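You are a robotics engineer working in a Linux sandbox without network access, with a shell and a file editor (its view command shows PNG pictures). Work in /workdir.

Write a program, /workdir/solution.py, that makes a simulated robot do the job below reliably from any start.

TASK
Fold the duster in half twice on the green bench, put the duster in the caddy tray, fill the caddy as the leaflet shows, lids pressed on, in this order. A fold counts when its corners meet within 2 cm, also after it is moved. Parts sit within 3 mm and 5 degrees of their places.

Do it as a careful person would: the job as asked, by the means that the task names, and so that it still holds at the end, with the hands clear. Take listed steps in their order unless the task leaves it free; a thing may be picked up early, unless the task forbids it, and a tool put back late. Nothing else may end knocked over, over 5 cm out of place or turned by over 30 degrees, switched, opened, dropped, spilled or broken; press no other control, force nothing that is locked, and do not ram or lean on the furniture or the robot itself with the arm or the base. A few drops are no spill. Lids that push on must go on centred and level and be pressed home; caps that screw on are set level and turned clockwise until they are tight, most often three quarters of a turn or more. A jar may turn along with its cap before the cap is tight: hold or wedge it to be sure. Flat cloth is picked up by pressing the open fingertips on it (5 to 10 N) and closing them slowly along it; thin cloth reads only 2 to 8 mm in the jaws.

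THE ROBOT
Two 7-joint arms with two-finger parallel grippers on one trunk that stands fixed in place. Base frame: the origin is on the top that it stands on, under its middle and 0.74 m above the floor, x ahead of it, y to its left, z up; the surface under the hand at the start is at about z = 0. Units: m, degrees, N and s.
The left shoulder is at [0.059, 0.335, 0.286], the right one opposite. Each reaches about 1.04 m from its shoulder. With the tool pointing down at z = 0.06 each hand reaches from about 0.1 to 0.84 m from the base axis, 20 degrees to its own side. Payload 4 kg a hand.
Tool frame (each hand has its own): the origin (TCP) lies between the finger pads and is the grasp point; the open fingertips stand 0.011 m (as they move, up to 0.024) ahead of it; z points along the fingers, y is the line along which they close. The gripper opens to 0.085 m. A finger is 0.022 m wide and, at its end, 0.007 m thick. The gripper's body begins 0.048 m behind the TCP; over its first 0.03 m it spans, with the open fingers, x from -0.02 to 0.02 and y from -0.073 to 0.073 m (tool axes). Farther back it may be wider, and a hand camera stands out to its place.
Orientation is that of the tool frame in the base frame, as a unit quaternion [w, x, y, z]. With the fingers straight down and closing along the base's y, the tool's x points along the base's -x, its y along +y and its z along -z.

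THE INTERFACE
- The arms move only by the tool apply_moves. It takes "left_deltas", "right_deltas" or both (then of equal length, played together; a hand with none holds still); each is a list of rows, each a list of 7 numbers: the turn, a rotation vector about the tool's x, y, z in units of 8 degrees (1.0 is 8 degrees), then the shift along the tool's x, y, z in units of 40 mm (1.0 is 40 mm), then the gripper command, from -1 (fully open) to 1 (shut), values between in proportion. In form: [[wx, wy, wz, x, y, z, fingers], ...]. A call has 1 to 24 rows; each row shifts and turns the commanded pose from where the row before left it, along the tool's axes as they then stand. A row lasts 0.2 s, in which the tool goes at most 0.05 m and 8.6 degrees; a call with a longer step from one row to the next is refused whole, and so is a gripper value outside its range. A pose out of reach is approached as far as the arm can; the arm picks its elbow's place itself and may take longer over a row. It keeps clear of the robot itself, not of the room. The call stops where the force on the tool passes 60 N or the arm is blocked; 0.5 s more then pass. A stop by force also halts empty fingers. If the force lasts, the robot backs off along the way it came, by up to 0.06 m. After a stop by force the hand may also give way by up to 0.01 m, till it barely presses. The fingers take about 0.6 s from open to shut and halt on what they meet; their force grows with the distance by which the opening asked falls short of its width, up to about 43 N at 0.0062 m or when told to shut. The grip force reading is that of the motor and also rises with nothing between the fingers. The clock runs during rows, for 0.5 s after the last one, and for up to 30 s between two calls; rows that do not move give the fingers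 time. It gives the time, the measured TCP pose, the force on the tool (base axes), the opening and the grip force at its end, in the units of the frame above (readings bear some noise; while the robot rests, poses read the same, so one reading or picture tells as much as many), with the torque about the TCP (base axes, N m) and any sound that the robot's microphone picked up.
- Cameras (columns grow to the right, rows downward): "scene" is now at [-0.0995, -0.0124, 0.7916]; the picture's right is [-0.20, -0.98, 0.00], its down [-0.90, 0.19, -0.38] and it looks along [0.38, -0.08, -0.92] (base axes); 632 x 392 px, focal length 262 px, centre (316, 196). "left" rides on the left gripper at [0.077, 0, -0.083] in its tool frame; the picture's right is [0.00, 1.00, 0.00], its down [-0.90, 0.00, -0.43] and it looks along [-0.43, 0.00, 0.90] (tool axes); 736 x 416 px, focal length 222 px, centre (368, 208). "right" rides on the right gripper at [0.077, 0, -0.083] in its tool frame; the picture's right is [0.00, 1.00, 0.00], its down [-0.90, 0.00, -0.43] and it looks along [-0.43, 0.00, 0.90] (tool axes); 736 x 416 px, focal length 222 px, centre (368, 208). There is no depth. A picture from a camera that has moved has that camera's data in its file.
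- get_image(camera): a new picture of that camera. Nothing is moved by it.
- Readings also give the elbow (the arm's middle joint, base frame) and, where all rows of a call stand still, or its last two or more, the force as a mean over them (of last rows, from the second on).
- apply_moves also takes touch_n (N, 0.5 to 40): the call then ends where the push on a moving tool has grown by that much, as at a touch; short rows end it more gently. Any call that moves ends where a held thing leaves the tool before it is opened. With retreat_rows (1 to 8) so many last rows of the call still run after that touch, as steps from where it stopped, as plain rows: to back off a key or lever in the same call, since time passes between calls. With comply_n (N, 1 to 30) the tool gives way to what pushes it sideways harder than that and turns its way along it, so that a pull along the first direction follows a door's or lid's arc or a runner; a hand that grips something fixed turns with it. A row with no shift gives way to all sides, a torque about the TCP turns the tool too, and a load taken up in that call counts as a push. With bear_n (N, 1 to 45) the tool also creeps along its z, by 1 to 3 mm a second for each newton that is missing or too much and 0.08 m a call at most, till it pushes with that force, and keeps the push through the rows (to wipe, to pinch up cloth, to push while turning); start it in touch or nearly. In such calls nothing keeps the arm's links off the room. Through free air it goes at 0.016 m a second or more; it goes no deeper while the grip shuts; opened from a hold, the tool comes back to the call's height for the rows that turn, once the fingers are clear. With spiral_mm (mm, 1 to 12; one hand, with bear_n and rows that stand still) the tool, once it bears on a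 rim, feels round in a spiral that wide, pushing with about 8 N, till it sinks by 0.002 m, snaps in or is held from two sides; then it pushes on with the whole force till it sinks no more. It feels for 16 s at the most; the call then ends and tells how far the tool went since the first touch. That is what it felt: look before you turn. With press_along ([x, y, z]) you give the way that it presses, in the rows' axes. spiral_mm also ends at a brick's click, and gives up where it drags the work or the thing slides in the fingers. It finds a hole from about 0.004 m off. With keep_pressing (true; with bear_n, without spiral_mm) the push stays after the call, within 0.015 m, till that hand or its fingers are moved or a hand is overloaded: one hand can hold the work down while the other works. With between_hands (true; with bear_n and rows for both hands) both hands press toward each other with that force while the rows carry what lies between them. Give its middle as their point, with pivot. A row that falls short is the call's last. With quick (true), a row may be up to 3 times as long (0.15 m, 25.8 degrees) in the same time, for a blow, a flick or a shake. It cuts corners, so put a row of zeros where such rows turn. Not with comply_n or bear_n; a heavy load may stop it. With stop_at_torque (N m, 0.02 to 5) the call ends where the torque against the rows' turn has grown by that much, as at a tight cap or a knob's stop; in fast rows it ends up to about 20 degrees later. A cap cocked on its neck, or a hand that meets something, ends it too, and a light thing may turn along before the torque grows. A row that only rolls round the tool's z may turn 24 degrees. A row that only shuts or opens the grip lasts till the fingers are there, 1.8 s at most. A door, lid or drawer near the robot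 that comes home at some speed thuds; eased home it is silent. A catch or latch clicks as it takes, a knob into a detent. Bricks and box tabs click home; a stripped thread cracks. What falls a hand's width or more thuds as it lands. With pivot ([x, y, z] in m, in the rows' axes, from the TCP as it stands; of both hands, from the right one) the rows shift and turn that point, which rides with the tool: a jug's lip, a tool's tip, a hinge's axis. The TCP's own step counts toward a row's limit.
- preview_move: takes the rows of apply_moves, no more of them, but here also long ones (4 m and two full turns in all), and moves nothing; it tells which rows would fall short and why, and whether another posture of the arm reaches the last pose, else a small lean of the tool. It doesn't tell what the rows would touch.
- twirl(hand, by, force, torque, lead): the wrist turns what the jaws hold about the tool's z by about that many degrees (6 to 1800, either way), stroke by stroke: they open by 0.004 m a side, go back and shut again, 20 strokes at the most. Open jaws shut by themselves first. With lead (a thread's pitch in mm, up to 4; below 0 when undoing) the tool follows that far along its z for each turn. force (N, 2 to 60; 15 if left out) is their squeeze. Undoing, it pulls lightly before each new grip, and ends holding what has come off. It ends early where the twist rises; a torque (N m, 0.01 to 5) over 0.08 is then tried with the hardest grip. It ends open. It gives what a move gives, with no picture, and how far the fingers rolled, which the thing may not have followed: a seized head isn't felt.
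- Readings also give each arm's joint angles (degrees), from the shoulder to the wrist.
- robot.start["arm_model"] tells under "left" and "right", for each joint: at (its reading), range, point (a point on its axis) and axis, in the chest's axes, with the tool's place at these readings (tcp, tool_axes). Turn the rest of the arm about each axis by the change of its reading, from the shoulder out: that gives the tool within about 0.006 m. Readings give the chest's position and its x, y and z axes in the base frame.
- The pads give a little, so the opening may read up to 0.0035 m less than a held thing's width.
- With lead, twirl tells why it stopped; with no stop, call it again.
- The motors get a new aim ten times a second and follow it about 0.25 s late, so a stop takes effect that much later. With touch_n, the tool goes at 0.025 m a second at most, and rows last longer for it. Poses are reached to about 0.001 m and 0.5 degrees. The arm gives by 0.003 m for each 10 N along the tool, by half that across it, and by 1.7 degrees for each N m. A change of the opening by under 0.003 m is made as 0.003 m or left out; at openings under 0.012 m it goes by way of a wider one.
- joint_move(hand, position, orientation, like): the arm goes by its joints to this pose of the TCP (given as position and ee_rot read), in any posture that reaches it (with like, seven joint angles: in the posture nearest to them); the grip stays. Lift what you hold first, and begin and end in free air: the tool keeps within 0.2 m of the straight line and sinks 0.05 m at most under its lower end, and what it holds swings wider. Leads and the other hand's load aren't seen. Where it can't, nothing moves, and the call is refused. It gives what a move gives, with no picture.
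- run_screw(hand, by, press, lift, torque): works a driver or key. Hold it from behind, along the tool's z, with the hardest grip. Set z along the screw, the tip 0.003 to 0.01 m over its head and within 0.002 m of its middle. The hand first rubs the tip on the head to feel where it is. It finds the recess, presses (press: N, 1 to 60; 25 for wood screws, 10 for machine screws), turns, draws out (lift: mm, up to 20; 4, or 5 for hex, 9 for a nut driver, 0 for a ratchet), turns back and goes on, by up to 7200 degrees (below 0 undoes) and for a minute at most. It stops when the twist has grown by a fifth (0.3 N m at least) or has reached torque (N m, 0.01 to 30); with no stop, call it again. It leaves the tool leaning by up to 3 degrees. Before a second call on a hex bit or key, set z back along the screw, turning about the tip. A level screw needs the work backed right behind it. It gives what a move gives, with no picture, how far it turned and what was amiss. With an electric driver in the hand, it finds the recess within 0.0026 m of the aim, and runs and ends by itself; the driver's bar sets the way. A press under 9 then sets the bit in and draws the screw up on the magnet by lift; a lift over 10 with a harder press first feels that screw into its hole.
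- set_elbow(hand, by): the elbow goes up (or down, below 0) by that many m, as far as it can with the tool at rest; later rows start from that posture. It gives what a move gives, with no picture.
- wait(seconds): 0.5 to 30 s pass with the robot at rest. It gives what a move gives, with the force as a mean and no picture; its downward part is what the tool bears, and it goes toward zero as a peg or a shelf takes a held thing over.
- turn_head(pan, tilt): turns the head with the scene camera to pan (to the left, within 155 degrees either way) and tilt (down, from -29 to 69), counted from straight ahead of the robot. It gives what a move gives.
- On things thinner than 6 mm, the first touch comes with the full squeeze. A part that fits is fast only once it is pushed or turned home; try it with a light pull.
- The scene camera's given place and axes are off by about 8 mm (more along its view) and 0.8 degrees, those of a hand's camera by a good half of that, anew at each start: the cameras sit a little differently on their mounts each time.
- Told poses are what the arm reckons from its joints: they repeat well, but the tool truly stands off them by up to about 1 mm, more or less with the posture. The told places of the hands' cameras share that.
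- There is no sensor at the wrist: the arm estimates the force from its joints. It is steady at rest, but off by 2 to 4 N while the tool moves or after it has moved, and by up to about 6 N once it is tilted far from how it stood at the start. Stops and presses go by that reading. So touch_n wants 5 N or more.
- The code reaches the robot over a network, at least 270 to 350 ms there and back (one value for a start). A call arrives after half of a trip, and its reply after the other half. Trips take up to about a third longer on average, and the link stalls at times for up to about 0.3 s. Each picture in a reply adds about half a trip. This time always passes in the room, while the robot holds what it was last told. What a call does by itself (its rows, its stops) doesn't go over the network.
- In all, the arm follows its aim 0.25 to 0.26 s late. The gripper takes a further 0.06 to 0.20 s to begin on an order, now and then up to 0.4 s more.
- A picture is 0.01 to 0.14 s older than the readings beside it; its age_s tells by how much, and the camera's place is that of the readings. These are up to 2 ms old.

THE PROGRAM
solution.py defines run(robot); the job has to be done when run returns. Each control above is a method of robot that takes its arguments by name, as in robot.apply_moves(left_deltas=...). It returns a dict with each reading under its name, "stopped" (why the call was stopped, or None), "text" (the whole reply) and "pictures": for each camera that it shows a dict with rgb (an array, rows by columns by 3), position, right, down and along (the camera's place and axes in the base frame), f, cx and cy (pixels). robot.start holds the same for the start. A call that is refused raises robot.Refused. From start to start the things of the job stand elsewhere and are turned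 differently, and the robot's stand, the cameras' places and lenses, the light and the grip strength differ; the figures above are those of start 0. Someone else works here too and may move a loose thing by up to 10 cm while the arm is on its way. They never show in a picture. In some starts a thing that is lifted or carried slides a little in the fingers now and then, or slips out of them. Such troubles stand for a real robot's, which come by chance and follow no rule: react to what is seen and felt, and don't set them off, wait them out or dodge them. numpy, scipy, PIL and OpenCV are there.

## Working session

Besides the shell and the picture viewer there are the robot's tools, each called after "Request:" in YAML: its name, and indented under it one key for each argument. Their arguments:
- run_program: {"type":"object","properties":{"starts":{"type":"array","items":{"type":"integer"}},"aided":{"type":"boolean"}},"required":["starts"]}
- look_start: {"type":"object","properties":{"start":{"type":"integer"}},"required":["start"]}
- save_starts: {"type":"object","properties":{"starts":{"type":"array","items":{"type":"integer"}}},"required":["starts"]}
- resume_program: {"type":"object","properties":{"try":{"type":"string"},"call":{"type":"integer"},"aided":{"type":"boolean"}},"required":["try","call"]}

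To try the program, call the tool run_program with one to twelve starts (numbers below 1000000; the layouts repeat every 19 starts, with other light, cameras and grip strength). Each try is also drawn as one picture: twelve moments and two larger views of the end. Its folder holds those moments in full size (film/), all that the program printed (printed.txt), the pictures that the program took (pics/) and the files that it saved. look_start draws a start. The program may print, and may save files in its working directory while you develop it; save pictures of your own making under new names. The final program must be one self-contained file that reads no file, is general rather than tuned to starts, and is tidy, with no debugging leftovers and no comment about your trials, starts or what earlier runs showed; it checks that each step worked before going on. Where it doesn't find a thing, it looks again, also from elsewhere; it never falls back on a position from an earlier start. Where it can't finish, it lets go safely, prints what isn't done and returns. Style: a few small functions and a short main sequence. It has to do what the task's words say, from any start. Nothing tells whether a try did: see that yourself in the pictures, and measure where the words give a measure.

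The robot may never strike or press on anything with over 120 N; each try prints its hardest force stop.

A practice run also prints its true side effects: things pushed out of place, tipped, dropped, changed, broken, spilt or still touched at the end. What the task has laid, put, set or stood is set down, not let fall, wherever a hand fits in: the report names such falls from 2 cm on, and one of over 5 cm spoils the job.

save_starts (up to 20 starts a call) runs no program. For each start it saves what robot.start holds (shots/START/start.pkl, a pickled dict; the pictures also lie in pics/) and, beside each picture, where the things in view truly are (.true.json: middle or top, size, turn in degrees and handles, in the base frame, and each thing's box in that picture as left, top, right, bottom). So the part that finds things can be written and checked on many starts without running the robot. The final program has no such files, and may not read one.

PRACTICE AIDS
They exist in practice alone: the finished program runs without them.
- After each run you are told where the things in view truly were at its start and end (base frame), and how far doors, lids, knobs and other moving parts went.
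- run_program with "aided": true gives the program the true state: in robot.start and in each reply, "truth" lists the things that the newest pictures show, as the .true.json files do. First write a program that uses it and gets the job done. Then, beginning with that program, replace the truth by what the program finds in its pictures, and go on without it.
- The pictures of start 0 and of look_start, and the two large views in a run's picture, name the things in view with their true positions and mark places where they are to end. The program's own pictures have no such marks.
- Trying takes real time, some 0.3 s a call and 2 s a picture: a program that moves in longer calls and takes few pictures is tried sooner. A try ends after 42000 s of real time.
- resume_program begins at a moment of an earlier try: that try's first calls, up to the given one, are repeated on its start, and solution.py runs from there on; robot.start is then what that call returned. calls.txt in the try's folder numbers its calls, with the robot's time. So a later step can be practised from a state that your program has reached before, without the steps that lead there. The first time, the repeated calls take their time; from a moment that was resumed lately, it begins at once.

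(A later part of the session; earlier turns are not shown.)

```bash
cd /workdir && cat src/80_cloth_see.py src/85_cloth.py
```

```text
# ---------------------------------------------------------------- seeing the duster

SIDE = 0.288
CELL = 0.001


@dataclass
class Corner:
    """A corner of the duster's outline, with the directions of the two sides that leave it."""
    point: np.ndarray
    sides: np.ndarray

    def sides_by(self, direction):
        """Its sides, first the one that runs more nearly in this direction."""
        return self.sides[np.argsort(-self.sides @ direction)]


class TopView:
    """The duster seen from straight above. What is not at the given height shifts between pictures and drops out."""

    def __init__(self, pictures, middle, reach=0.3, height=0.002):
        steps = np.arange(-reach, reach, CELL)
        self.origin = level(middle, height) - [reach, reach, 0]
        grid = level(middle, height) + np.stack(np.meshgrid(steps, steps, [0], indexing="ij"), -1)[:, :, 0]
        pixels = [p.project(grid) for p in pictures]
        seen = np.array([p.free[p.cells(px)] > 0 for p, px in zip(pictures, pixels)])
        rgb = np.array([sample(cv2.GaussianBlur(p.rgb, (0, 0), 0.5), px) for p, px in zip(pictures, pixels)])
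        warmth = np.where(seen, (rgb[..., 0] + 0.04) / (rgb[..., 2] + 0.04), 9).min(axis=0)
        beside = ndimage.minimum_filter(cv2.blur(warmth, (5, 5)), 13)
        warm = (warmth > np.minimum(1.0 + 0.8 * beside, 2.7)) & grown(grown(warmth > 2.7, -2), 7) & seen.any(axis=0)
        red = rgb @ np.float32([1.67, -2.4, 1.15]) / (rgb[..., 0] + 0.15)    # nothing for any mix of yellow and green
        found = blobs(grown(grown(warm, -1), 1), 600)
        if not found:
            raise Trouble("the duster is not in view")
        self.mask = ndimage.binary_fill_holes(found[0])
        self.whole = np.pad(seen.any(axis=0)[3:-3, 3:-3], 3)[grown(self.mask, 3)].all()
        self.seen = seen.any(axis=0)
        self.flat_hem = np.where(seen, red, 1).min(axis=0)
        self.any_hem = np.where(seen, red, 0).max(axis=0)
        self.middle = self.points(np.argwhere(self.mask)).mean(axis=0)
        self.area = self.mask.sum() * CELL ** 2
        ring = max(cv2.findContours(self.mask.astype(np.uint8), cv2.RETR_EXTERNAL, cv2.CHAIN_APPROX_NONE)[0], key=len)
        ring = ndimage.gaussian_filter1d(self.points(ring[:, 0, ::-1]), 1.5, axis=0, mode="wrap")
        run = np.r_[0, np.cumsum(norm(np.diff(ring, axis=0)))]
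        self.outline = np.transpose([np.interp(np.arange(0, run[-1], CELL), run, column) for column in ring.T])

    def points(self, cells):
        return self.origin + np.c_[cells * CELL, np.zeros(len(cells))]

    def at(self, image, points):
        return sample(image, (points - self.origin)[..., 1::-1] / CELL)

    def corner(self, i, near, far):
        """Where the outline's stretches from near to far cells before and after its point i meet."""
        ends = self.outline[(i + np.array([[near, far], [-near, -far]])) % len(self.outline)]
        sides = unit(ends[:, 1] - ends[:, 0])
        along = np.linalg.lstsq(sides.T * [1, -1], ends[1, 0] - ends[0, 0], rcond=None)[0]
        return Corner(ends[0, 0] + along[0] * sides[0], sides)

    def corner_towards(self, direction):
        return self.corner(np.argmax(self.outline @ direction), 14, 45)

    def free_corners(self):
        """Hemmed right-angled corners that lie flat on the bench."""
        steps = unit(self.outline - np.roll(self.outline, 12, axis=0))
        bend = np.cross(steps, np.roll(steps, -12, axis=0))[:, 2]
        corners = []
        for i in np.flatnonzero((bend > 0.75) & (bend == ndimage.maximum_filter1d(bend, 25, mode="wrap"))):
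            corner = self.corner(i, 5, 19)
            along, depth = np.meshgrid(np.arange(0.005, 0.02, 0.002), np.arange(0.001, 0.006, 0.001))
            hem = [self.at(self.flat_hem, corner.point + along[..., None] * a + depth[..., None] * b).max(axis=0).mean()
                   for a, b in (corner.sides, corner.sides[::-1])]
            corner.info = hem, angle_between(*corner.sides), norm(corner.point - self.outline[i])
            if min(hem) > max(0.22, 0.65 * max(hem)) and abs(angle_between(*corner.sides) - 95) < 18 and norm(corner.point - self.outline[i]) < 0.006:
                corners.append(corner)
        return corners

    @cached_property
    def box(self):
        """The smallest rectangle round it: its axis nearest to x, and its size along and across that."""
        angle = cv2.minAreaRect(np.float32(self.outline[:, :2] / CELL))[2]
        axes = turn(Z, (angle + 45) % 90 - 45)
        return axes[:, 0], np.ptp(self.outline @ axes, axis=0)[:2]

    def hem_depth(self):
        """How far inside the outline a hem lies at most."""
        depth = ndimage.distance_transform_edt(self.mask)[self.any_hem > 0.25]
        return np.sort(np.r_[np.zeros(20), depth])[-20] * CELL


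# ---------------------------------------------------------------- handling the duster

P = dict(pinch=0.04, inset=0.010, pull=(0.04, 0.017), short=(0.028, 0.028), land=(0.008, 0.014), sweep=(0.008, 0.014), press=0,
         rise=(0.15, 0.15), side=(0.013, 0.013, 0.022, 0.013), stow=(0.045, 0.012))


def stand_back(rig, y=0.05):
    rig.travel("right", pose(apply(rig.room.board, (-0.04, y, 0.2)), downward(-120)))


def overview(rig, middle):
    """Look at the whole duster from two places above it."""
    rig.jaws({"left": FULL_OPEN})
    for _ in range(3):
        spots = [level(middle, 0.25) + (-0.025, y, 0) for y in (-0.06, 0.06)]
        pictures = []
        for spot in sorted(spots, key=lambda spot: norm(spot - rig.tool("left")[:3, 3])):
            rig.travel("left", pose(np.maximum(spot, (0.3, -1, 0)), downward(200, -15)))
            pictures.append(look(rig, "left"))
        view = TopView(pictures, middle)
        if view.whole:
            return view
        middle = view.middle
    raise Trouble("the duster is partly hidden")


def holding(rig, tips, twists=0.0, leans=(0, 0), square=False):
    """Poses for fingertips on these points. Two hands line up with each other; one, the left, has its twist for a yaw."""
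    yaws = np.zeros(len(tips)) + twists + (bearing(tips[0] - tips[1]) + 180 if len(tips) > 1 else 0)
    poses, shortfall = rig.stance(*(dict(zip(HANDS, column)) for column in (tips, yaws, leans)), square)
    if shortfall > 0.015:
        raise Trouble("the hands have no room there")
    return poses


def tips_of(rig, hands=HANDS):
    return np.array([apply(rig.tool(h), Z * fingertip(0)) for h in hands])


def carry(rig, stances, speed=0.12):
    """Move through these poses, and make sure that the cloth is still held."""
    rig.glide({h: [s[h] for s in stances] for h in stances[0]}, speed)
    if min(rig.width(h) for h in stances[0]) < 0.0008:
        raise Trouble("the duster is not in the fingers")


def pinch(rig, view, grips, onward, opening):
    """Press the open fingertips on the cloth and close them slowly along it."""
    low = {h: shifted(f, Z * (0.004 + 0.011 * abs(f[2, 0]))) for h, f in grips.items()}
    rig.jaws(dict.fromkeys(grips, opening))
    rig.line_up({h: [shifted(low[h], 0.05 * Z), low[h], *(s[h] for s in onward)] for h in grips})
    close = TopView([look(rig, "left")], apply(grips["left"], Z * fingertip(0)), 0.04)
    log('  agree', round(np.mean((view.at(view.mask, close.points(np.argwhere(close.seen))) > 0.5) == close.mask[close.seen]), 2))
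    if np.mean((view.at(view.mask, close.points(np.argwhere(close.seen))) > 0.5) == close.mask[close.seen]) < 0.75:
        raise Trouble("the duster has moved")
    rig.glide({h: [low[h]] for h in grips}, 0.08)
    fingers = np.r_[np.full(3, 1 - 2 * opening / FULL_OPEN), np.linspace(1 - 2 * opening / FULL_OPEN, 1, 9), 1]
    rig.opening.update(dict.fromkeys(grips, 0))
    rig.play(dict.fromkeys(grips, np.c_[np.zeros((13, 6)), fingers]), bear_n=8)
    log('  pinched', rig.robot.n, [(rig.width(h), round(angle_between(rig.tool(h)[:3, 2], -Z))) for h in grips])
    cnote(rig, 'pinched', grips)
    if min(rig.width(h) for h in grips) < 0.0008:
        raise Trouble("the fingers closed on nothing")


def release(rig, hands, sweep, down=0.0, press=0):
    """Open the fingers and stroke the pinched edge out flat."""
    rig.jaws(dict.fromkeys(hands, 0.025), 4)
    tools = {h: shifted(rig.tool(h), -down * Z) for h in hands}
    rig.glide({h: [f, shifted(f, sweep)] for h, f in tools.items()}, 0.05)
    if press:
        cnote(rig, 'swept', hands)
        rig.glide({h: [shifted(f, sweep * 0.8)] for h, f in tools.items()}, 0.05)
        rig.play({h: [[0] * 6 + [rig.command(h)]] * 15 for h in hands}, bear_n=press)
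    rig.glide({h: [shifted(rig.tool(h), 0.2 * sweep + 0.02 * Z), shifted(rig.tool(h), 0.07 * Z)] for h in hands}, 0.08)


def pull(rig, view, corners):
    """Draw the heap out along the bench by one corner."""
    goal = np.array([0.62, rig.room.board[1, 3] + 0.35, 0.02])
    corner = min(corners or [view.corner_towards(unit(level(goal - view.middle)))], key=lambda c: norm(c.point - goal))
    inward = unit(corner.sides.sum(axis=0))
    yaw = (bearing(inward) - 35) % 180 + 125
    path = [holding(rig, [p], yaw) for p in (level(corner.point, 0.03), goal + (-0.06, 0, 0.03), goal)]
    pinch(rig, view, holding(rig, [level(corner.point + P['pull'][1] * inward)], yaw, square=True), path, P['pull'][0])
    carry(rig, path)
    release(rig, ["left"], 0.01 * Z)


def neighbours(corners):
    """Pairs of corners, for the left and the right hand, that seem to end one edge; the handiest first."""
    pairs = []
    for left, right in itertools.permutations(corners, 2):
        line = left.point - right.point
        (a, a_in), (b, b_in) = left.sides_by(-line), right.sides_by(line)
        if 0.1 < norm(line) < 0.31 and -30 < bearing(line) < 150 and max(angle_between([a, -b], -line)) < 36 and a_in @ b_in > 0:
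            pairs.append((abs(bearing(line) - 90) / 100 - a_in[0], left, right))
    return [pair[1:] for pair in sorted(pairs, key=lambda pair: pair[0])]


def spread(rig, view, left, right):
    """Hang the duster up by two corners and lay it out flat."""
    line = left.point - right.point
    sides = np.array([left.sides_by(-line), right.sides_by(line)])
    tips = np.array([level(left.point), level(right.point)]) + 0.013 * sides[:, 0] + P['inset'] * sides[:, 1]
    twists = np.array([(bearing(side) - bearing(line) + 90) % 180 - 90 for side in sides[:, 0]])
    lane = rig.room.board[1, 3] + 0.475

    def held(x, z, lean, angle=95, span=SIDE - 0.03):
        middle = np.array([x, lane + 0.087 * (x - 0.47), z])
        return holding(rig, middle + np.outer([0.5, -0.5], span * heading(angle)), leans=(min(lean, 15), -lean))

    up = [holding(rig, tips + 0.04 * Z, twists, (5, -5)), held(0.47, 0.17, 25, (bearing(line) + 95) / 2, (norm(line) + SIDE) / 2 - 0.03),
          held(0.56, 0.33, 35), held(0.62, 0.32, 35)]
    down = [held(0.62, 0.28, 35), held(0.59, 0.24, 35), held(0.47, 0.11, 25), held(0.345, 0.008, 10)]
    pinch(rig, view, holding(rig, tips, twists, square=True), up + down, P['pinch'])
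    carry(rig, up)
    carry(rig, down)
    release(rig, HANDS, 0.035 * heading(185))


def far_corner(rig, hand, ahead, outward):
    """The corner that a hand is folding towards, as its own camera sees it."""
    tip = tips_of(rig, [hand])[0]
    view = TopView([look(rig, hand)], tip + 0.1 * ahead, 0.16)
    front = view.outline[view.outline @ ahead > (view.outline @ ahead).max() - 0.04]
    return front[np.argmax(front @ (ahead + outward))]


def fold(rig, view, layers):
    """Fold the duster in half: leftwards when it is flat, and then away from the robot."""
    axis, size = view.box
    ahead, across = (axis, np.cross(Z, axis))[::1 if layers > 1 and size[0] > size[1] else -1]
    k = layers - 1
    leans = ((0, 0), (5, -25))[k]
    corners = np.array([level(view.corner_towards(side * across - ahead).point) for side in (1, -1)])
    insets = P['side'][2 * k:2 * k + 2]
    tips = corners + P['inset'] * ahead + np.outer([-insets[0], insets[1]], across)
    raised_tips = tips + P['rise'][k] * Z + (0.01 if P['rise'][k] < 0.15 else -0.01) * ahead + (0.15 - P['rise'][k]) * 1.5 * ahead
    lift = [holding(rig, p, leans=leans) for p in (tips + 0.02 * Z, raised_tips)]
    pinch(rig, view, holding(rig, tips, leans=leans, square=True), [*lift, holding(rig, tips + 0.17 * ahead + 0.02 * Z, leans=leans)], P['pinch'])
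    carry(rig, lift, 0.08)
    span = norm(tips[0] - tips[1])
    for stage in (((0.3, 0.83), (0.6, 0.57)), ((0.85, 0.27), (0.96, 0.14)), ((1, 0),)):
        left, right = (level(far_corner(rig, hand, ahead, side * across)) for hand, side in zip(HANDS, (1, -1)))
        cnote(rig, 'aim', HANDS, (ahead, across), left, right)
        line = unit(left - right)
        forward = unit(ahead - line * (ahead @ line))
        goal = left - np.outer([insets[0], insets[0] + span], line) - P['short'][k] * forward
        carry(rig, [holding(rig, (raised_tips + share * (goal - raised_tips)) * [1, 1, 0] + max(height * P['rise'][k], P['land'][k]) * Z, leans=leans)
                    for share, height in stage], 0.06)
    cnote(rig, 'landed', HANDS, (ahead, across))
    landed = tips_of(rig)
    release(rig, HANDS, 0.035 * forward, P['land'][k] - P['sweep'][k], P['press'])
    cnote(rig, 'released', HANDS, (ahead, across), tips=landed)


def stow(rig, view):
    """Carry the folded duster by its last crease and lay it in the tray."""
    axis, size = view.box
    across = np.cross(Z, axis)
    crease = np.mean([level(view.corner_towards(side * across - axis).point) for side in (1, -1)], axis=0)
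    tip, yaw = crease + P['stow'][1] * axis, bearing(axis) + 270
    stand_back(rig, -0.3)
    up = [holding(rig, [tip + x * axis + z * Z], yaw) for x, z in ((0, 0.03), (0.03, 0.12), (0.05, 0.2))]
    down = [holding(rig, [apply(rig.room.caddy, (x, 0.079, z))], 270) for x, z in ((0.05, 0.2), (0.05, 0.15), (0, 0.08), (-0.042, 0.032))]
    pinch(rig, view, holding(rig, [tip], yaw, square=True), up + down, P['stow'][0])
    carry(rig, up, 0.08)
    cnote(rig, 'hung', ['left'], cam='right')
    carry(rig, down, 0.08)
    cnote(rig, 'laid', ['left'])
    release(rig, ["left"], -0.022 * X)


def put_down(rig):
    """Lower whatever the fingers still hold, and let go of it."""
    hands = [h for h in HANDS if rig.opening[h] == 0]
    with suppress(Trouble):
        if hands and tips_of(rig, hands)[:, 2].min() > 0.02:
            rig.glide({h: [shifted(rig.tool(h), (0.02 - tips_of(rig, [h])[0, 2]) * Z)] for h in hands}, 0.06)
    for hand in HANDS:
        let_go(rig, hand)


def layers_of(view):
    """1, 2 or 4 if the duster lies flat, folded once or folded twice; else None."""
    small, large = np.sort(view.box[1])
    if view.area > 0.9 * small * large and view.hem_depth() < 0.03:
        for layers, sizes in ((1, (SIDE, SIDE)), (2, (SIDE / 2, SIDE)), (4, (SIDE / 2, SIDE / 2))):
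            if np.abs(np.subtract((small, large), sizes)).max() < 0.025:
                return layers
    return None


def do_duster(rig, middle):
    """Spread the duster, fold it twice and put it in the tray, each time going by how it is seen to lie."""
    for _ in range(9):
        try:
            stand_back(rig, min(0.05, middle[1] - rig.room.board[1, 3] - 0.35))
            view = overview(rig, middle)
            middle, layers, corners = view.middle, layers_of(view), view.free_corners()
            vnote(rig, view, layers, corners)
            if layers == 4 and middle[1] < rig.room.board[1, 3] + 0.18:
                return
            elif layers == 4:
                stow(rig, view)
                middle = apply(rig.room.caddy, (0, 0.079, 0))
            elif layers:
                fold(rig, view, layers)
                middle = middle + ((0, -0.03, 0), (-0.02, 0, 0))[layers - 1]
            elif rig.folded:
                return
            elif pairs := neighbours(corners):
                spread(rig, view, *pairs[0])
                middle = np.array([0.46, rig.room.board[1, 3] + 0.475, 0])
            else:
                pull(rig, view, corners)
                middle = np.array([0.5, rig.room.board[1, 3] + 0.44, 0])
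            rig.folded = bool(layers)
        except Trouble as trouble:
            log('TROUBLE', trouble)
            put_down(rig)
    raise Trouble("the duster is not folded and in the tray")
```

```bash
cd /workdir && for s in 0 3 10 2; do echo "=== $s"; dev/lg.sh 016 $s 190 | grep -E "VIEW|aim|landed|released|pinched|TROUBLE|END|swept|hung|laid|agree|^[0-9]+ \{"; done
```

```text
=== 0
0 {}
VIEW 32 t 78.8 layers None [378,527] [176,172] -29 fill 0.69 hem 41 open 0.25 top 0.056 [(3,2)]
  agree 0.98
  pinched 37 [(0.0013,0)]
    pinched 38 l:0[-114,-1,8] 1[-135,85,13] 2[25,78,-1] 3[10,-36,0]
TROUBLE the duster is not in the fingers
VIEW 48 t 112.2 layers None [387,514] [194,179] -33 fill 0.67 hem 38 open 0.28 top 0.056 [(3,2)]
  agree 0.97
  pinched 53 [(0.0032,0)]
    pinched 54 l:0[-122,25,2] 1[-146,107,14] 2[14,97,-1] 3[-1,-3,-1]
VIEW 63 t 143.8 layers None [487,441] [289,220] 5 fill 0.8 hem 12 open 0.58 top 0.047 [(0,3),(1,1)]
  agree 0.98
  pinched 71 [(0.0026,4),(0.0026,6)]
    pinched 72 l:1[-3,11,-1] r:0[3,-16,0]
VIEW 84 t 191.8 layers 1 [454,480] [296,298] 9 fill 0.98 hem 5 open 1.0 top 0.011 [(2,2)]
  agree 0.98
  pinched 92 [(0.0029,1),(0.0019,0)]
    pinched 93 l:3[-4,-2,14] r:0[-16,-4,1]
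    aim 96 est-true [-1,-1] [4,1] at [[330,652],[332,367]]
    aim 99 est-true [-1,-2] [3,3] at [[330,652],[332,367]]
    aim 102 est-true [-2,0] [3,2] at [[329,653],[333,367]]
    landed 104 l:2[29,13,-7] 3[-1,-4,13] r:0[-1,-16,0] 1[26,-14,-7]
    released 108 l:2[29,13,1] 3[25,0,6] r:0[24,-14,20] 1[26,-15,1]
VIEW 114 t 252.3 layers 2 [457,442] [306,151] 9 fill 0.96 hem 6 open 0.51 top 0.02 GAP [19,14] z[20,1,1,6]
  agree 0.98
  pinched 122 [(0.0045,18),(0.0019,26)]
    pinched 123 l:0[-7,25,7] 1[-4,21,-4] r:
    aim 126 est-true [-1,0] [12,-139] at [[545,343],[546,201]]
    aim 129 est-true [0,0] [11,-140] at [[546,343],[544,200]]
    aim 132 est-true [-1,0] [5,-143] at [[547,343],[540,198]]
    landed 134 l:0[-2,25,12] 1[0,22,0] 2[32,22,-14] 3[22,20,-12] r:
    released 138 l:0[47,22,16] 1[22,18,27] 2[36,20,1] 3[25,18,2] r:
VIEW 144 t 313.2 layers 4 [436,453] [155,152] 4 fill 0.97 hem 12 open 0.26 top 0.027 GAP 30 [[10,4,16],[-14,-4,27],[0,0,1],[-11,-3,2]]
  agree 0.96
  pinched 150 [(0.0058,0)]
    pinched 151 l:0[127,81,14] 1[88,73,23] 2[117,77,-2] 3[106,74,-1]
    hung 153 l:0[3,69,-137] 1[19,68,-106] 2[-26,61,-138] 3[-16,63,-125]
    laid 156 l:0[129,69,-15] 1[112,69,13] 2[77,67,-15] 3[92,67,-5]
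VIEW 165 t 368.6 layers 4 [415,80] [164,154] -6 fill 0.91 hem 22 open 0.25 top 0.054 GAP 45 [[45,0,19],[15,2,48],[0,0,19],[15,-4,23]]
=== 3
3 {'rise': (0.15,0.1),'pinch': 0.045,'inset': 0.014,'short': (0.033,0.033)}
VIEW 33 t 77.8 layers None [346,518] [193,158] -3 fill 0.65 hem 38 open 0.23 top 0.062 [(3,1)]
  agree 0.99
  pinched 38 [(0.0068,0)]
    pinched 39 l:0[-128,-9,-2] 1[-143,79,8] 2[28,65,-2] 3[15,-15,-2]
VIEW 48 t 109.8 layers None [506,423] [276,194] -1 fill 0.74 hem 24 open 0.46 top 0.056 [(0,2),(3,1),(1,2)]
  agree 0.98
  pinched 56 [(0.0065,8),(0.0021,10)]
    pinched 57 l:1[-1,13,0] r:0[1,-9,8]
VIEW 71 t 162.7 layers 1 [470,479] [298,299] 6 fill 0.97 hem 6 open 1.0 top 0.012 [(0,9),(3,7)]
  agree 0.96
  pinched 81 [(0.0025,4),(0.0068,1)]
    pinched 82 l:3[2,0,-1] r:0[3,-1,12]
    aim 85 est-true [0,-2] [4,3] at [[313,639],[308,353]]
    aim 88 est-true [0,-3] [4,2] at [[312,639],[307,353]]
    aim 91 est-true [0,-3] [4,3] at [[311,638],[308,353]]
    landed 93 l:2[29,17,-4] 3[-1,3,-1] r:0[-2,4,13] 1[30,-10,-9]
    released 97 l:2[29,17,5] 3[22,1,19] r:0[36,12,14] 1[39,-9,1]
VIEW 103 t 228.0 layers 2 [463,448] [308,149] 5 fill 0.95 hem 12 open 0.5 top 0.023 GAP [25,22] z[14,1,5,19]
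  agree 0.99
  pinched 111 [(0.0044,11),(0.0076,26)]
    pinched 112 l:0[-2,27,10] 1[-4,21,-3] r:
    aim 115 est-true [0,-2] [7,-136] at [[615,323],[622,189]]
    aim 118 est-true [1,-2] [1,-138] at [[616,323],[616,187]]
    aim 121 est-true [0,-3] [3,-141] at [[619,325],[622,187]]
    landed 123 l:0[-4,27,9] 1[-6,20,-3] 2[40,27,-9] 3[22,28,2] r:
    released 127 l:0[25,25,19] 1[18,12,24] 2[40,28,4] 3[23,33,9] r:
VIEW 135 t 284.4 layers 4 [534,455] [153,150] 9 fill 0.97 hem 21 open 0.26 top 0.027 GAP 34 [[-14,-4,19],[-20,-18,24],[0,0,4],[-17,3,9]]
  agree 0.99
  pinched 142 [(0.0065,1)]
    pinched 143 l:0[95,84,13] 1[91,71,17] 2[115,90,-2] 3[98,93,4]
    hung 145 l:0[18,74,-118] 1[22,59,-102] 2[-14,66,-138] 3[-9,67,-124]
    laid 149 l:0[110,68,0] 1[96,58,6] 2[81,71,-12] 3[84,73,-10]
VIEW 158 t 340.8 layers None [340,77] [163,177] 0 fill 0.82 hem 17 open 0.24 top 0.058 GAP 26 [[23,-2,31],[8,-9,39],[0,0,19],[0,3,21]]
=== 10
10 {'rise': (0.15,0.1),'side': (0.03,0.03,0.035,0.013),'sweep': (0.006,0.012)}
VIEW 30 t 73.1 layers None [447,510] [178,166] 13 fill 0.61 hem 27 open 0.22 top 0.069 [(3,2)]
  agree 0.99
  pinched 35 [(0.0023,0)]
    pinched 36 l:0[-126,27,4] 1[-117,99,19] 2[48,63,-1] 3[2,0,-1]
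VIEW 45 t 99.1 layers None [518,437] [273,211] -6 fill 0.74 hem 34 open 0.49 top 0.056 [(0,2),(1,1)]
  agree 0.99
  pinched 53 [(0.0023,4),(0.0023,5)]
    pinched 54 l:1[2,12,0] r:0[-2,-14,0]
VIEW 65 t 145.7 layers 1 [456,476] [297,298] 5 fill 0.96 hem 5 open 0.98 top 0.019 [(2,10)]
  agree 0.96
  pinched 73 [(0.0023,0),(0.0029,0)]
    pinched 74 l:3[32,-6,4] r:0[-17,-12,1]
    aim 77 est-true [7,-5] [3,4] at [[370,624],[369,346]]
    aim 80 est-true [4,-3] [1,3] at [[367,626],[367,345]]
    aim 83 est-true [2,-5] [3,8] at [[366,624],[370,350]]
    landed 85 l:2[25,35,6] 3[-8,32,5] r:0[1,-41,-1] 1[25,-37,-7]
    released 89 l:2[23,40,3] 3[22,38,15] r:0[48,-32,21] 1[56,-34,1]
VIEW 95 t 197.9 layers 2 [453,454] [308,146] -2 fill 0.95 hem 5 open 0.49 top 0.021 GAP [22,12] z[21,1,3,15]
  agree 0.98
  pinched 103 [(0.0036,9),(0.002,30)]
    pinched 104 l:0[15,23,33] 1[-5,33,-2] r:
    aim 107 est-true [4,-6] [12,-140] at [[574,429],[578,294]]
    aim 110 est-true [0,-2] [5,-142] at [[569,433],[574,293]]
    aim 113 est-true [0,-2] [30,-139] at [[569,440],[598,303]]
    landed 115 l:0[4,28,31] 1[-17,28,-1] 2[20,49,-13] 3[18,51,-4] r:
    released 119 l:0[31,55,2] 1[16,38,24] 2[29,52,1] 3[26,56,3] r:
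VIEW 125 t 248.9 layers 4 [571,443] [151,151] 32 fill 0.98 hem 10 open 0.27 top 0.024 GAP 32 [[2,3,2],[-14,-13,24],[0,0,1],[-3,4,3]]
  agree 0.99
  pinched 132 [(0.0064,1)]
    pinched 133 l:0[69,127,-1] 1[48,109,19] 2[68,124,-2] 3[64,127,0]
    hung 135 l:0[-30,37,-141] 1[-11,57,-111] 2[-48,48,-135] 3[-45,47,-137]
    laid 138 l:0[100,64,-12] 1[98,56,14] 2[67,68,-12] 3[84,69,-12]
VIEW 147 t 307.1 layers 4 [411,77] [156,147] -8 fill 0.92 hem 12 open 0.23 top 0.049 GAP 36 [[33,-5,19],[28,-7,41],[0,0,19],[17,0,19]]
=== 2
2 {'press': 8}
VIEW 29 t 67.1 layers None [392,508] [196,161] -5 fill 0.68 hem 39 open 0.25 top 0.054 [(3,2)]
  agree 0.98
  pinched 34 [(0.0019,1)]
    pinched 35 l:0[-158,11,-1] 1[-150,84,16] 2[41,68,-1] 3[2,0,5]
VIEW 45 t 100.0 layers None [500,426] [277,208] -2 fill 0.77 hem 29 open 0.51 top 0.055 [(0,1),(1,1)]
  agree 1.0
  pinched 55 [(0.0026,1),(0.0026,2)]
    pinched 56 l:1[1,13,-1] r:0[3,-13,0]
VIEW 68 t 155.2 layers 1 [443,488] [296,298] 10 fill 0.93 hem 5 open 0.95 top 0.018 [(2,3)]
  agree 0.97
  pinched 76 [(0.0016,0),(0.0019,0)]
    pinched 77 l:3[10,0,19] r:0[-10,-7,-2]
    aim 80 est-true [0,-3] [3,2] at [[246,613],[234,329]]
    aim 83 est-true [0,-3] [2,1] at [[246,613],[233,328]]
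    aim 86 est-true [0,-2] [3,13] at [[247,614],[235,340]]
    landed 88 l:2[23,19,-7] 3[-1,10,19] r:0[-10,-5,-7] 1[29,-42,-8]
    swept 91 l:2[21,-9,-8] 3[21,-16,-6] r:0[-14,6,14] 1[-37,-9,-7]
    released 95 l:2[23,18,1] 3[16,17,3] r:0[49,-17,15] 1[31,-41,1]
VIEW 101 t 213.8 layers 2 [441,460] [308,156] 5 fill 0.93 hem 21 open 0.51 top 0.016 GAP [33,7] z[15,1,1,3]
  agree 0.93
  pinched 109 [(0.0045,14),(0.0019,25)]
    pinched 110 l:0[-7,24,-1] 1[-50,-5,-3] r:
    aim 113 est-true [0,-3] [27,-139] at [[495,304],[524,163]]
    aim 116 est-true [-1,-2] [26,-140] at [[496,305],[523,162]]
    aim 119 est-true [0,-2] [25,-139] at [[496,305],[522,163]]
    landed 121 l:0[-19,19,-5] 2[24,29,-13] 3[26,24,-11] r:
    swept 124 l:0[-35,13,28] 2[-12,21,-13] 3[-9,17,-12] r:
    released 128 l:0[37,34,1] 2[24,29,1] 3[27,24,2] r:
VIEW 134 t 286.1 layers 4 [415,474] [164,164] 13 fill 0.93 hem 14 open 0.28 top 0.022 GAP 212 [[12,7,1],[-103,-171,6],[0,0,1],[3,-4,2]]
  agree 0.95
  pinched 141 [(0.008,1)]
    pinched 142 l:0[108,108,-3] 1[-13,-56,-1] 2[102,100,-3] 3[105,97,-2]
    hung 144 l:0[72,81,-196] 1[-18,-42,-21] 2[37,86,-184] 3[52,73,-196]
    laid 148 l:0[182,139,-30] 1[10,-26,-11] 2[139,126,6] 3[94,196,-26]
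VIEW 157 t 334.9 layers None [443,159] [258,170] 28 fill 0.69 hem 75 open 0.35 top 0.064 [(0,1),(3,3)]
```

```bash
cd /workdir && for s in 9 1 5 7; do echo "=== $s"; dev/lg.sh 016 $s 190 | grep -E "VIEW|aim|landed|released|pinched|TROUBLE|END|swept|hung|laid|^[0-9]+ \{"; done
```

```text
=== 9
9 {'side': (0.025,0.025,0.032,0.013)}
VIEW 31 t 94.5 layers None [393,525] [159,177] -43 fill 0.67 hem 31 open 0.22 top 0.057 [(3,2)]
  pinched 36 [(0.0024,0)]
    pinched 37 l:0[-125,-23,19] 1[-146,54,2] 2[27,59,-1] 3[2,0,-1]
VIEW 47 t 123.0 layers None [511,431] [291,181] -13 fill 0.76 hem 29 open 0.46 top 0.056 [(0,3),(1,2)]
  pinched 56 [(0.0024,7),(0.0032,10)]
    pinched 57 l:1[0,14,0] r:0[-1,-15,-3]
VIEW 69 t 177.4 layers 1 [462,477] [297,299] 6 fill 0.97 hem 5 open 1.0 top 0.01 [(0,1)]
  pinched 79 [(0.0077,0),(0.0024,1)]
    pinched 80 l:3[6,-2,23] r:0[-25,-4,-1]
    aim 83 est-true [0,-2] [3,3] at [[318,629],[309,344]]
    aim 86 est-true [-1,-1] [1,2] at [[318,630],[305,343]]
    aim 89 est-true [-1,-2] [2,6] at [[318,629],[306,347]]
    landed 91 l:2[31,26,-1] 3[-2,9,23] r:0[-2,-25,-4] 1[24,-33,-8]
    released 95 l:2[47,25,2] 3[44,13,9] r:0[30,-29,13] 1[21,-36,1]
VIEW 101 t 233.7 layers 2 [464,452] [306,151] 11 fill 0.95 hem 9 open 0.51 top 0.016 GAP [16,14] z[13,1,2,9]
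  pinched 110 [(0.0032,10),(0.0019,46)]
    pinched 111 l:0[-6,28,-3] 1[-14,22,-5] r:
    aim 114 est-true [-1,-3] [50,-136] at [[545,285],[582,147]]
    aim 117 est-true [0,-3] [48,-137] at [[546,285],[580,147]]
    aim 120 est-true [1,-3] [50,-108] at [[547,286],[581,146]]
    landed 122 l:0[8,9,-10] 2[18,41,-12] 3[9,35,0] r:
    released 126 l:0[18,14,5] 2[18,42,2] 3[9,38,10] r:
VIEW 132 t 293.6 layers 4 [445,447] [165,149] 27 fill 0.92 hem 27 open 0.27 top 0.029 GAP 195 [[5,-28,5],[-91,-172,18],[0,0,2],[-8,-6,10]]
  pinched 139 [(0.0096,1)]
    pinched 140 l:0[82,99,2] 1[-3,-26,35] 2[79,123,-1] 3[71,117,7]
    hung 142 l:0[44,77,-192] 1[7,-38,13] 2[43,100,-194] 3[37,94,-184]
    laid 145 l:0[195,117,-32] 1[-14,-33,3] 2[188,95,-20] 3[190,113,-25]
VIEW 154 t 341.4 layers None [405,139] [268,133] 41 fill 0.71 hem 25 open 0.28 top 0.062 [(0,1)]
=== 1
1 {'sweep': (0.005,0.01)}
VIEW 29 t 67.2 layers None [396,513] [157,176] -1 fill 0.62 hem 46 open 0.2 top 0.074 [(3,1)]
  pinched 34 [(0.0023,0)]
    pinched 35 l:0[-111,15,2] 1[-127,100,0] 2[16,33,19] 3[2,1,0]
VIEW 45 t 97.2 layers None [512,415] [295,169] -14 fill 0.68 hem 40 open 0.39 top 0.048 [(0,1)]
  pinched 50 [(0.0017,1)]
    pinched 51 l:0[0,1,0] 1[-32,131,0] 2[192,14,12] 3[198,-19,0]
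VIEW 61 t 132.5 layers None [543,394] [259,155] -36 fill 0.73 hem 51 open 0.35 top 0.053 [(1,1)]
  pinched 66 [(0.0023,1)]
    pinched 67 l:0[195,-109,2] 1[0,3,0] 2[221,-40,0] 3[227,-69,0]
VIEW 77 t 164.7 layers None [594,379] [144,179] 6 fill 0.76 hem 66 open 0.23 top 0.051 GAP 64 [[3,-64,5],[-25,-33,27],[0,0,1],[17,-26,1]]
  pinched 82 [(0.0,8)]
    pinched 83 l:0[14,-36,-4] 1[-17,-4,4] 2[5,30,-5] 3[21,3,-5]
TROUBLE the fingers closed on nothing
VIEW 93 t 192.3 layers None [602,373] [147,185] 3 fill 0.76 hem 67 open 0.23 top 0.048 GAP 63 [[7,-63,1],[-25,-34,27],[0,0,1],[16,-26,1]]
  pinched 98 [(0.0055,11)]
    pinched 99 l:0[0,-7,-5] 1[-15,6,-3] 2[7,44,-7] 3[24,16,-7]
VIEW 109 t 221.0 layers None [606,367] [169,165] 7 fill 0.79 hem 61 open 0.26 top 0.046 GAP 79 [[-32,-14,25],[-58,-9,28],[0,0,1],[14,-26,1]]
  pinched 114 [(0.0029,22)]
    pinched 115 l:0[-32,5,30] 1[-63,11,26] 2[-2,29,-4] 3[14,13,-4]
VIEW 125 t 249.8 layers None [580,354] [165,190] -36 fill 0.76 hem 57 open 0.28 top 0.048 []
TROUBLE the hands have no room there
VIEW 137 t 265.5 layers None [578,357] [163,190] -39 fill 0.77 hem 57 open 0.28 top 0.048 []
TROUBLE the hands have no room there
VIEW 147 t 276.7 layers None [578,357] [163,192] -40 fill 0.77 hem 53 open 0.28 top 0.048 []
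TROUBLE the hands have no room there
END the duster is not folded and in the tray
=== 5
5 {'rise': (0.15,0.1),'sweep': (0.005,0.01),'press': 15}
VIEW 31 t 85.6 layers None [415,486] [185,168] -37 fill 0.65 hem 22 open 0.25 top 0.05 []
  pinched 37 [(0.0024,0)]
    pinched 38 l:0[-195,-13,-1] 1[-167,74,8] 2[-21,-21,-1] 3[-86,-88,-1]
VIEW 48 t 118.6 layers None [482,409] [301,167] -43 fill 0.8 hem 6 open 0.46 top 0.041 [(3,1),(0,4)]
  pinched 56 [(0.0024,3),(0.0052,3)]
    pinched 57 l:0[-12,11,1] r:3[3,-8,-1]
VIEW 69 t 179.2 layers None [452,460] [287,299] -7 fill 0.86 hem 5 open 0.85 top 0.032 []
  pinched 74 [(0.002,0)]
    pinched 75 l:0[-206,296,-1] 1[70,250,-1] 2[-4,-7,-1] 3[-182,27,-1]
VIEW 84 t 205.2 layers None [488,442] [285,290] 8 fill 0.87 hem 6 open 0.83 top 0.029 []
  pinched 89 [(0.0028,0)]
    pinched 90 l:0[-300,205,0] 1[-24,217,0] 2[-2,-3,1] 3[-213,-50,17]
VIEW 99 t 231.1 layers None [503,433] [286,292] 9 fill 0.88 hem 6 open 0.84 top 0.025 []
  pinched 104 [(0.0028,0)]
    pinched 105 l:0[-304,188,0] 1[-30,217,0] 2[1,1,2] 3[-204,-63,17]
VIEW 114 t 262.1 layers None [514,427] [285,295] 16 fill 0.87 hem 5 open 0.84 top 0.027 [(0,3)]
  pinched 119 [(0.002,0)]
    pinched 120 l:0[0,3,0] 1[234,48,0] 2[277,-172,0] 3[58,-226,17]
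VIEW 129 t 290.8 layers None [544,394] [183,338] -32 fill 0.57 hem 14 open 0.41 top 0.038 []
  pinched 134 [(0.0064,0)]
    pinched 135 l:0[-2,-6,24] 1[-71,207,9] 2[1,-7,-2] 3[-208,-73,17]
VIEW 144 t 322.6 layers None [554,388] [164,333] -31 fill 0.58 hem 35 open 0.37 top 0.04 []
  pinched 149 [(0.0071,0)]
    pinched 150 l:0[-3,2,25] 1[-49,208,13] 2[13,-20,-2] 3[-172,-77,15]
VIEW 159 t 353.7 layers None [569,383] [163,330] -25 fill 0.58 hem 21 open 0.36 top 0.044 []
  pinched 164 [(0.0076,0)]
    pinched 165 l:0[-22,-2,0] 1[-58,222,10] 2[4,0,-3] 3[-171,-64,15]
END the duster is not folded and in the tray
=== 7
7 {'pinch': 0.035,'inset': 0.01,'short': (0.025,0.025),'stow': (0.05,0.015)}
VIEW 32 t 78.0 layers None [424,461] [178,185] -39 fill 0.64 hem 37 open 0.25 top 0.048 [(3,1)]
  pinched 37 [(0.0037,0)]
    pinched 38 l:0[-119,20,0] 1[-122,109,10] 2[44,53,0] 3[4,-10,0]
VIEW 48 t 110.7 layers None [504,411] [290,188] -1 fill 0.75 hem 24 open 0.47 top 0.053 [(0,2),(1,1)]
  pinched 56 [(0.0023,8),(0.0023,10)]
    pinched 57 l:1[-1,12,0] r:0[1,-14,-2]
VIEW 69 t 158.9 layers 1 [458,479] [297,299] 8 fill 0.98 hem 5 open 0.99 top 0.023 [(0,1),(2,2)]
  pinched 77 [(0.0016,0),(0.0012,1)]
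    pinched 78 l:3[17,2,12] r:0[-10,-2,0]
    aim 81 est-true [-2,-1] [6,4] at [[355,628],[348,343]]
TROUBLE the duster is not in the fingers
VIEW 93 t 211.4 layers None [449,439] [303,164] 9 fill 0.95 hem 63 open 0.54 top 0.029 [(2,1)]
  pinched 98 [(0.0016,1)]
    pinched 99 l:0[-233,-125,8] 1[-264,-27,1] 2[0,1,1] 3[37,-84,18]
VIEW 109 t 247.4 layers None [503,388] [317,109] 5 fill 0.73 hem 9 open 0.29 top 0.035 [(2,12)]
  pinched 114 [(0.0021,0)]
    pinched 115 l:0[-246,32,4] 1[-248,1,24] 2[1,1,18] 3[25,75,9]
VIEW 125 t 275.5 layers None [515,381] [314,110] 2 fill 0.73 hem 20 open 0.3 top 0.035 [(2,8)]
  pinched 130 [(0.0021,0)]
    pinched 131 l:0[-247,40,4] 1[-252,15,23] 2[2,1,19] 3[24,75,12]
VIEW 141 t 305.0 layers None [529,371] [314,112] 1 fill 0.73 hem 20 open 0.3 top 0.035 [(2,1)]
  pinched 146 [(0.0016,0)]
    pinched 147 l:0[-243,53,4] 1[-251,31,21] 2[-2,-2,8] 3[30,72,9]
VIEW 157 t 333.0 layers None [539,365] [312,108] 0 fill 0.75 hem 20 open 0.3 top 0.035 [(2,1)]
  pinched 162 [(0.0021,0)]
    pinched 163 l:0[-242,55,4] 1[-250,34,22] 2[-1,-1,6] 3[33,68,6]
VIEW 173 t 367.2 layers None [549,356] [312,104] -8 fill 0.77 hem 21 open 0.29 top 0.034 []
  pinched 178 [(0.0064,0)]
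    pinched 179 l:0[-274,-7,0] 1[-282,-25,18] 2[-15,-73,-3] 3[-1,2,-2]
END the duster is not folded and in the tray
```

```bash
cd /workdir && ls runs/016_start0 runs/016_start0/film && ls runs/016_start0/pics | head -80 && cat dev/rec.py dev/t_top.py dev/devlib.py
```

```text
runs/016_start0:
calls.pkl
calls.txt
film
film.png
log.txt
pics
printed.txt
solution.py

runs/016_start0/film:
00_0s.png
01_13s.png
02_48s.png
03_65s.png
04_83s.png
05_113s.png
06_136s.png
07_176s.png
08_215s.png
09_252s.png
10_322s.png
11_369s.png
000_left.json
000_left.png
000_right.json
000_right.png
000_scene.json
000_scene.png
001_scene.json
001_scene.png
007_right.json
007_right.png
011_right.json
011_right.png
014_right.json
014_right.png
016_right.json
016_right.png
019_right.json
019_right.png
028_left.json
028_left.png
031_left.json
031_left.png
041_left.json
041_left.png
043_left.json
043_left.png
047_left.json
047_left.png
051_left.json
051_left.png
061_left.json
061_left.png
063_left.json
063_left.png
067_left.json
067_left.png
072_left.json
072_left.png
080_left.json
080_left.png
083_left.json
083_left.png
090_left.json
090_left.png
094_left.json
094_left.png
106_left.json
106_left.png
108_left.json
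108_left.png
115_left.json
115_left.png
119_left.json
119_left.png
121_left.json
121_left.png
122_right.json
122_right.png
124_left.json
124_left.png
125_right.json
125_right.png
128_left.json
128_left.png
129_right.json
129_right.png
131_left.json
131_left.png
136_left.json
136_left.png
140_left.json
140_left.png
143_left.json
143_left.png
149_left.json
149_left.png
153_left.json
153_left.png
155_left.json
155_left.png
# recorded pictures of a run, as Picture objects
import sys,glob,json,pickle,cv2,numpy as np; sys.path.insert(0,'/workdir/dev')
from off import load_src
from mont import mont
def calls(run):
    f=open(run+'/calls.pkl','rb'); out=[]
    try:
        while True: out.append(pickle.load(f))
    except (EOFError,pickle.UnpicklingError): return out
class Stub:
    def __init__(s,start): s.start=start
class Rec:
    def __init__(s,ns,run):
        s.ns=ns; s.run=run; s.calls=calls(run); st=s.calls[0][2]; s.rig=ns['Rig'](Stub(st)); s.shots=[]; files=sorted(f for f in glob.glob(run+'/pics/*.png') if '/000_' not in f); k=0; state=st; s.truth={}
        for i,(n,kw,d) in enumerate(s.calls):
            if 'left_position' in d: state=d
            t=d.get('truth') or []; t=t['things'] if isinstance(t,dict) else t
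            for x in t:
                if 'centre' in x: s.truth.setdefault((x['name'],tuple(x['centre'])),x)
            if n=='get_image': s.shots.append(dict(cam=kw['camera'],file=files[k],state=state,meta=d['cams'][kw['camera']],truth=t,call=i)); k+=1
    def pic(s,i):
        x=s.shots[i]; s.rig.state=x['state']; return s.ns['picture_of'](s.rig,x['cam'],dict(x['meta'],rgb=cv2.imread(x['file'])[:,:,::-1]))
    def pics(s,cam): return [s.pic(i) for i,x in enumerate(s.shots) if x['cam']==cam]
    def true(s,name): return [t for t in s.truth.values() if t['name']==name]
def bgr(p,scale=1):
    im=np.clip(p.rgb[:,:,::-1]*170,0,255).astype(np.uint8)
    return cv2.resize(im,None,fx=scale,fy=scale,interpolation=cv2.INTER_CUBIC) if scale!=1 else im.copy()
def dots(im,px,col,scale=1,r=1):
    for u,v in (np.asarray(px).reshape(-1,2)+.5)*scale-.5:
        if -50<u<9000 and -50<v<9000: cv2.circle(im,(int(round(u*4)),int(round(v*4))),r*4,col,-1,cv2.LINE_AA if r>1 else 8,2)
def draw(ns,im,p,shape,frame,col=(255,0,255),scale=1,r=1):
    e=shape.edges(ns['apply'](np.linalg.inv(frame),p.camera[:3,3]))[0]; dots(im,p.project(ns['apply'](frame,e)),col,scale,r)
PAL={'green':(60,120,60),'grey':(170,170,170),'wood':(70,130,190),'amber':(0,140,255),'yellow':(0,255,255),'blue':(255,80,0),'cream':(230,255,255),'red':(0,0,255),'brown':(30,50,110),'black':(0,0,0),'metal':(255,200,200),'gold':(0,200,200)}
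def classes(ns,p): 
    im=(np.einsum('chw,ck->hwk',p.chances,np.array([PAL.get(c,(0,0,0)) for c in ns['COLOURS']],np.float32))+(1-p.chance(*[c for c in ns['COLOURS'] if c in PAL]))[...,None]*[255,0,255]).clip(0,255).astype(np.uint8); return im
def calibrated(ns,s,run=None,hands=('right',)):
    r=Rec(ns,run or f'runs/013_start{s}'); rig=r.rig; rig.room=ns['find_room']([r.pic(0)]); out={}
    for h in hands:
        I=[i for i,x in enumerate(r.shots) if x['cam']==h]
        if not run: I=I[:1]+I[2:] if h=='right' else I[1:4]
        P=[];T=[]
        for i in I: P.append(r.pic(i)); T.append(rig.tool(h))
        ns['calibrate'](rig,h,P,T,.02 if h=='right' else .002); out[h]=P
    return r,out
import sys; sys.path.insert(0,'/workdir/dev')
from rec import *
ns=load_src(); globals().update({k:v for k,v in ns.items() if k[:2]!='__'})
def show(V,pics,truth=None,half=.19,scale=1,text=''):
    st=np.arange(half,-half,-.001/scale); g=np.stack(np.meshgrid(st,st,[0],indexing='ij'),-1)[:,:,0]+level(V.middle,V.origin[2])
    im=np.mean([sample(bgr(p),p.project(g)) for p in pics],0).astype(np.uint8); px=lambda P:(half-(np.array(P)-V.middle)[...,[1,0]])*1000*scale
    dots(im,px(V.outline[::6]),(255,255,255))
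    if truth is not None:
        for k,q in enumerate(px(truth)): dots(im,q,(255,0,255),r=2); cv2.putText(im,f'{k}:{truth[k][2]*1000:.0f}',tuple((q+[3,-3+8*(k%2)]).astype(int)),0,.35,(255,0,255),1)
    for c in V.free_corners():
        for s in c.sides: cv2.line(im,tuple(px(c.point).astype(int)),tuple(px(c.point+.02*s).astype(int)),(255,0,0),1)
    cv2.putText(im,f'{text} {(V.box[1]*1000).round()} f{V.area/V.box[1].prod():.2f} h{V.hem_depth()*1000:.0f}',(3,12),0,.42,(255,255,255),1); return im
def grid(ims,n):
    ims=ims+[ims[0]*0]*(-len(ims)%n); return np.vstack([np.hstack(ims[i:i+n]) for i in range(0,len(ims),n)])
if __name__=='__main__':
    out=[]
    for run in sorted(glob.glob('runs/013_start*'))+sorted(glob.glob('runs/012_start[0125]')):
        r=Rec(ns,run); I=[i for i,x in enumerate(r.shots) if x['cam']=='left' and x['meta']['position'][2]>.3 and x['meta']['position'][1]>.2]
        if not I: continue
        r.pic(I[0])
        for i in I[-1:] if '013' in run else I:
            p=r.pic(i); d=[t for t in r.shots[i]['truth'] if t['name']=='duster'][0]; V=TopView([p],d['centre']); out.append(show(V,[p],d['own_corners'],text=run[5:]))
            print(run[5:],[((np.array(c.info[0])*100).astype(int).tolist(),round(c.info[1]),round(1000*norm(c.point-d['own_corners']).min())) for c in V.free_corners()])
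    cv2.imwrite('v/a.png',grid(out[:20],5))
import pickle, time, sys
_T0=time.time()
_LOG=open('log.txt','w') if __name__!='__main__' else sys.stdout
def log(*a):
    print(f'[{time.time()-_T0:5.0f}]',*[np.round(x,4).tolist() if isinstance(x,(np.ndarray,np.floating,float)) else x for x in a],file=_LOG,flush=True)
class Spy:
    def __init__(s,robot):
        s._r=robot; s.start=robot.start; s.Refused=robot.Refused; s.n=0; s.truth=robot.start.get('truth'); s.f=open('calls.pkl','wb'); s.t=0
        pickle.dump(('start',{},{k:v for k,v in robot.start.items() if k!='pictures'}),s.f)
    def __getattr__(s,n):
        def f(**kw):
            s.n+=1
            r=getattr(s._r,n)(**kw)
            s.t=r.get('time_s',s.t)
            if 'truth' in r and r['pictures']: s.truth=r['truth']
            d={k:v for k,v in r.items() if k!='pictures'}; d['cams']={c:{k:v for k,v in p.items() if k!='rgb'} for c,p in r['pictures'].items()}
            pickle.dump((n,kw,d),s.f); s.f.flush()
            if r.get('stopped') and 'as much' not in r['stopped']: log('  call',s.n,r['stopped'])
            for k,v in r.items():
                if 'sound' in k or 'heard' in k or 'out of reach' in k: log('  call',s.n,k,v)
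            return r
        return f
def true_things(rig,name):
    T=rig.robot.truth; T=T['things'] if isinstance(T,dict) else T
    return [t for t in T if t['name']==name]
def true_duster(rig,cam='scene',tag=''):
    rig.robot.get_image(camera=cam); t=true_things(rig,'duster')
    if t:
        C=np.array(t[0]['own_corners']); log(tag,'call',rig.robot.n,'t',rig.robot.t,'duster',t[0]['own_corners'],t[0]['lies_open'],t[0]['top_z']); return C
def info(rig,h,tag=''):
    L=rig.state; log(tag,h,'call',rig.robot.n,'t',L['time_s'],'p',L[h+'_position'],'F',L[h+'_wrist_force'],'w',L[h+'_grip_width'],'g',L[h+'_gripper_force'],'J',L[h+'_joint angles'])
```

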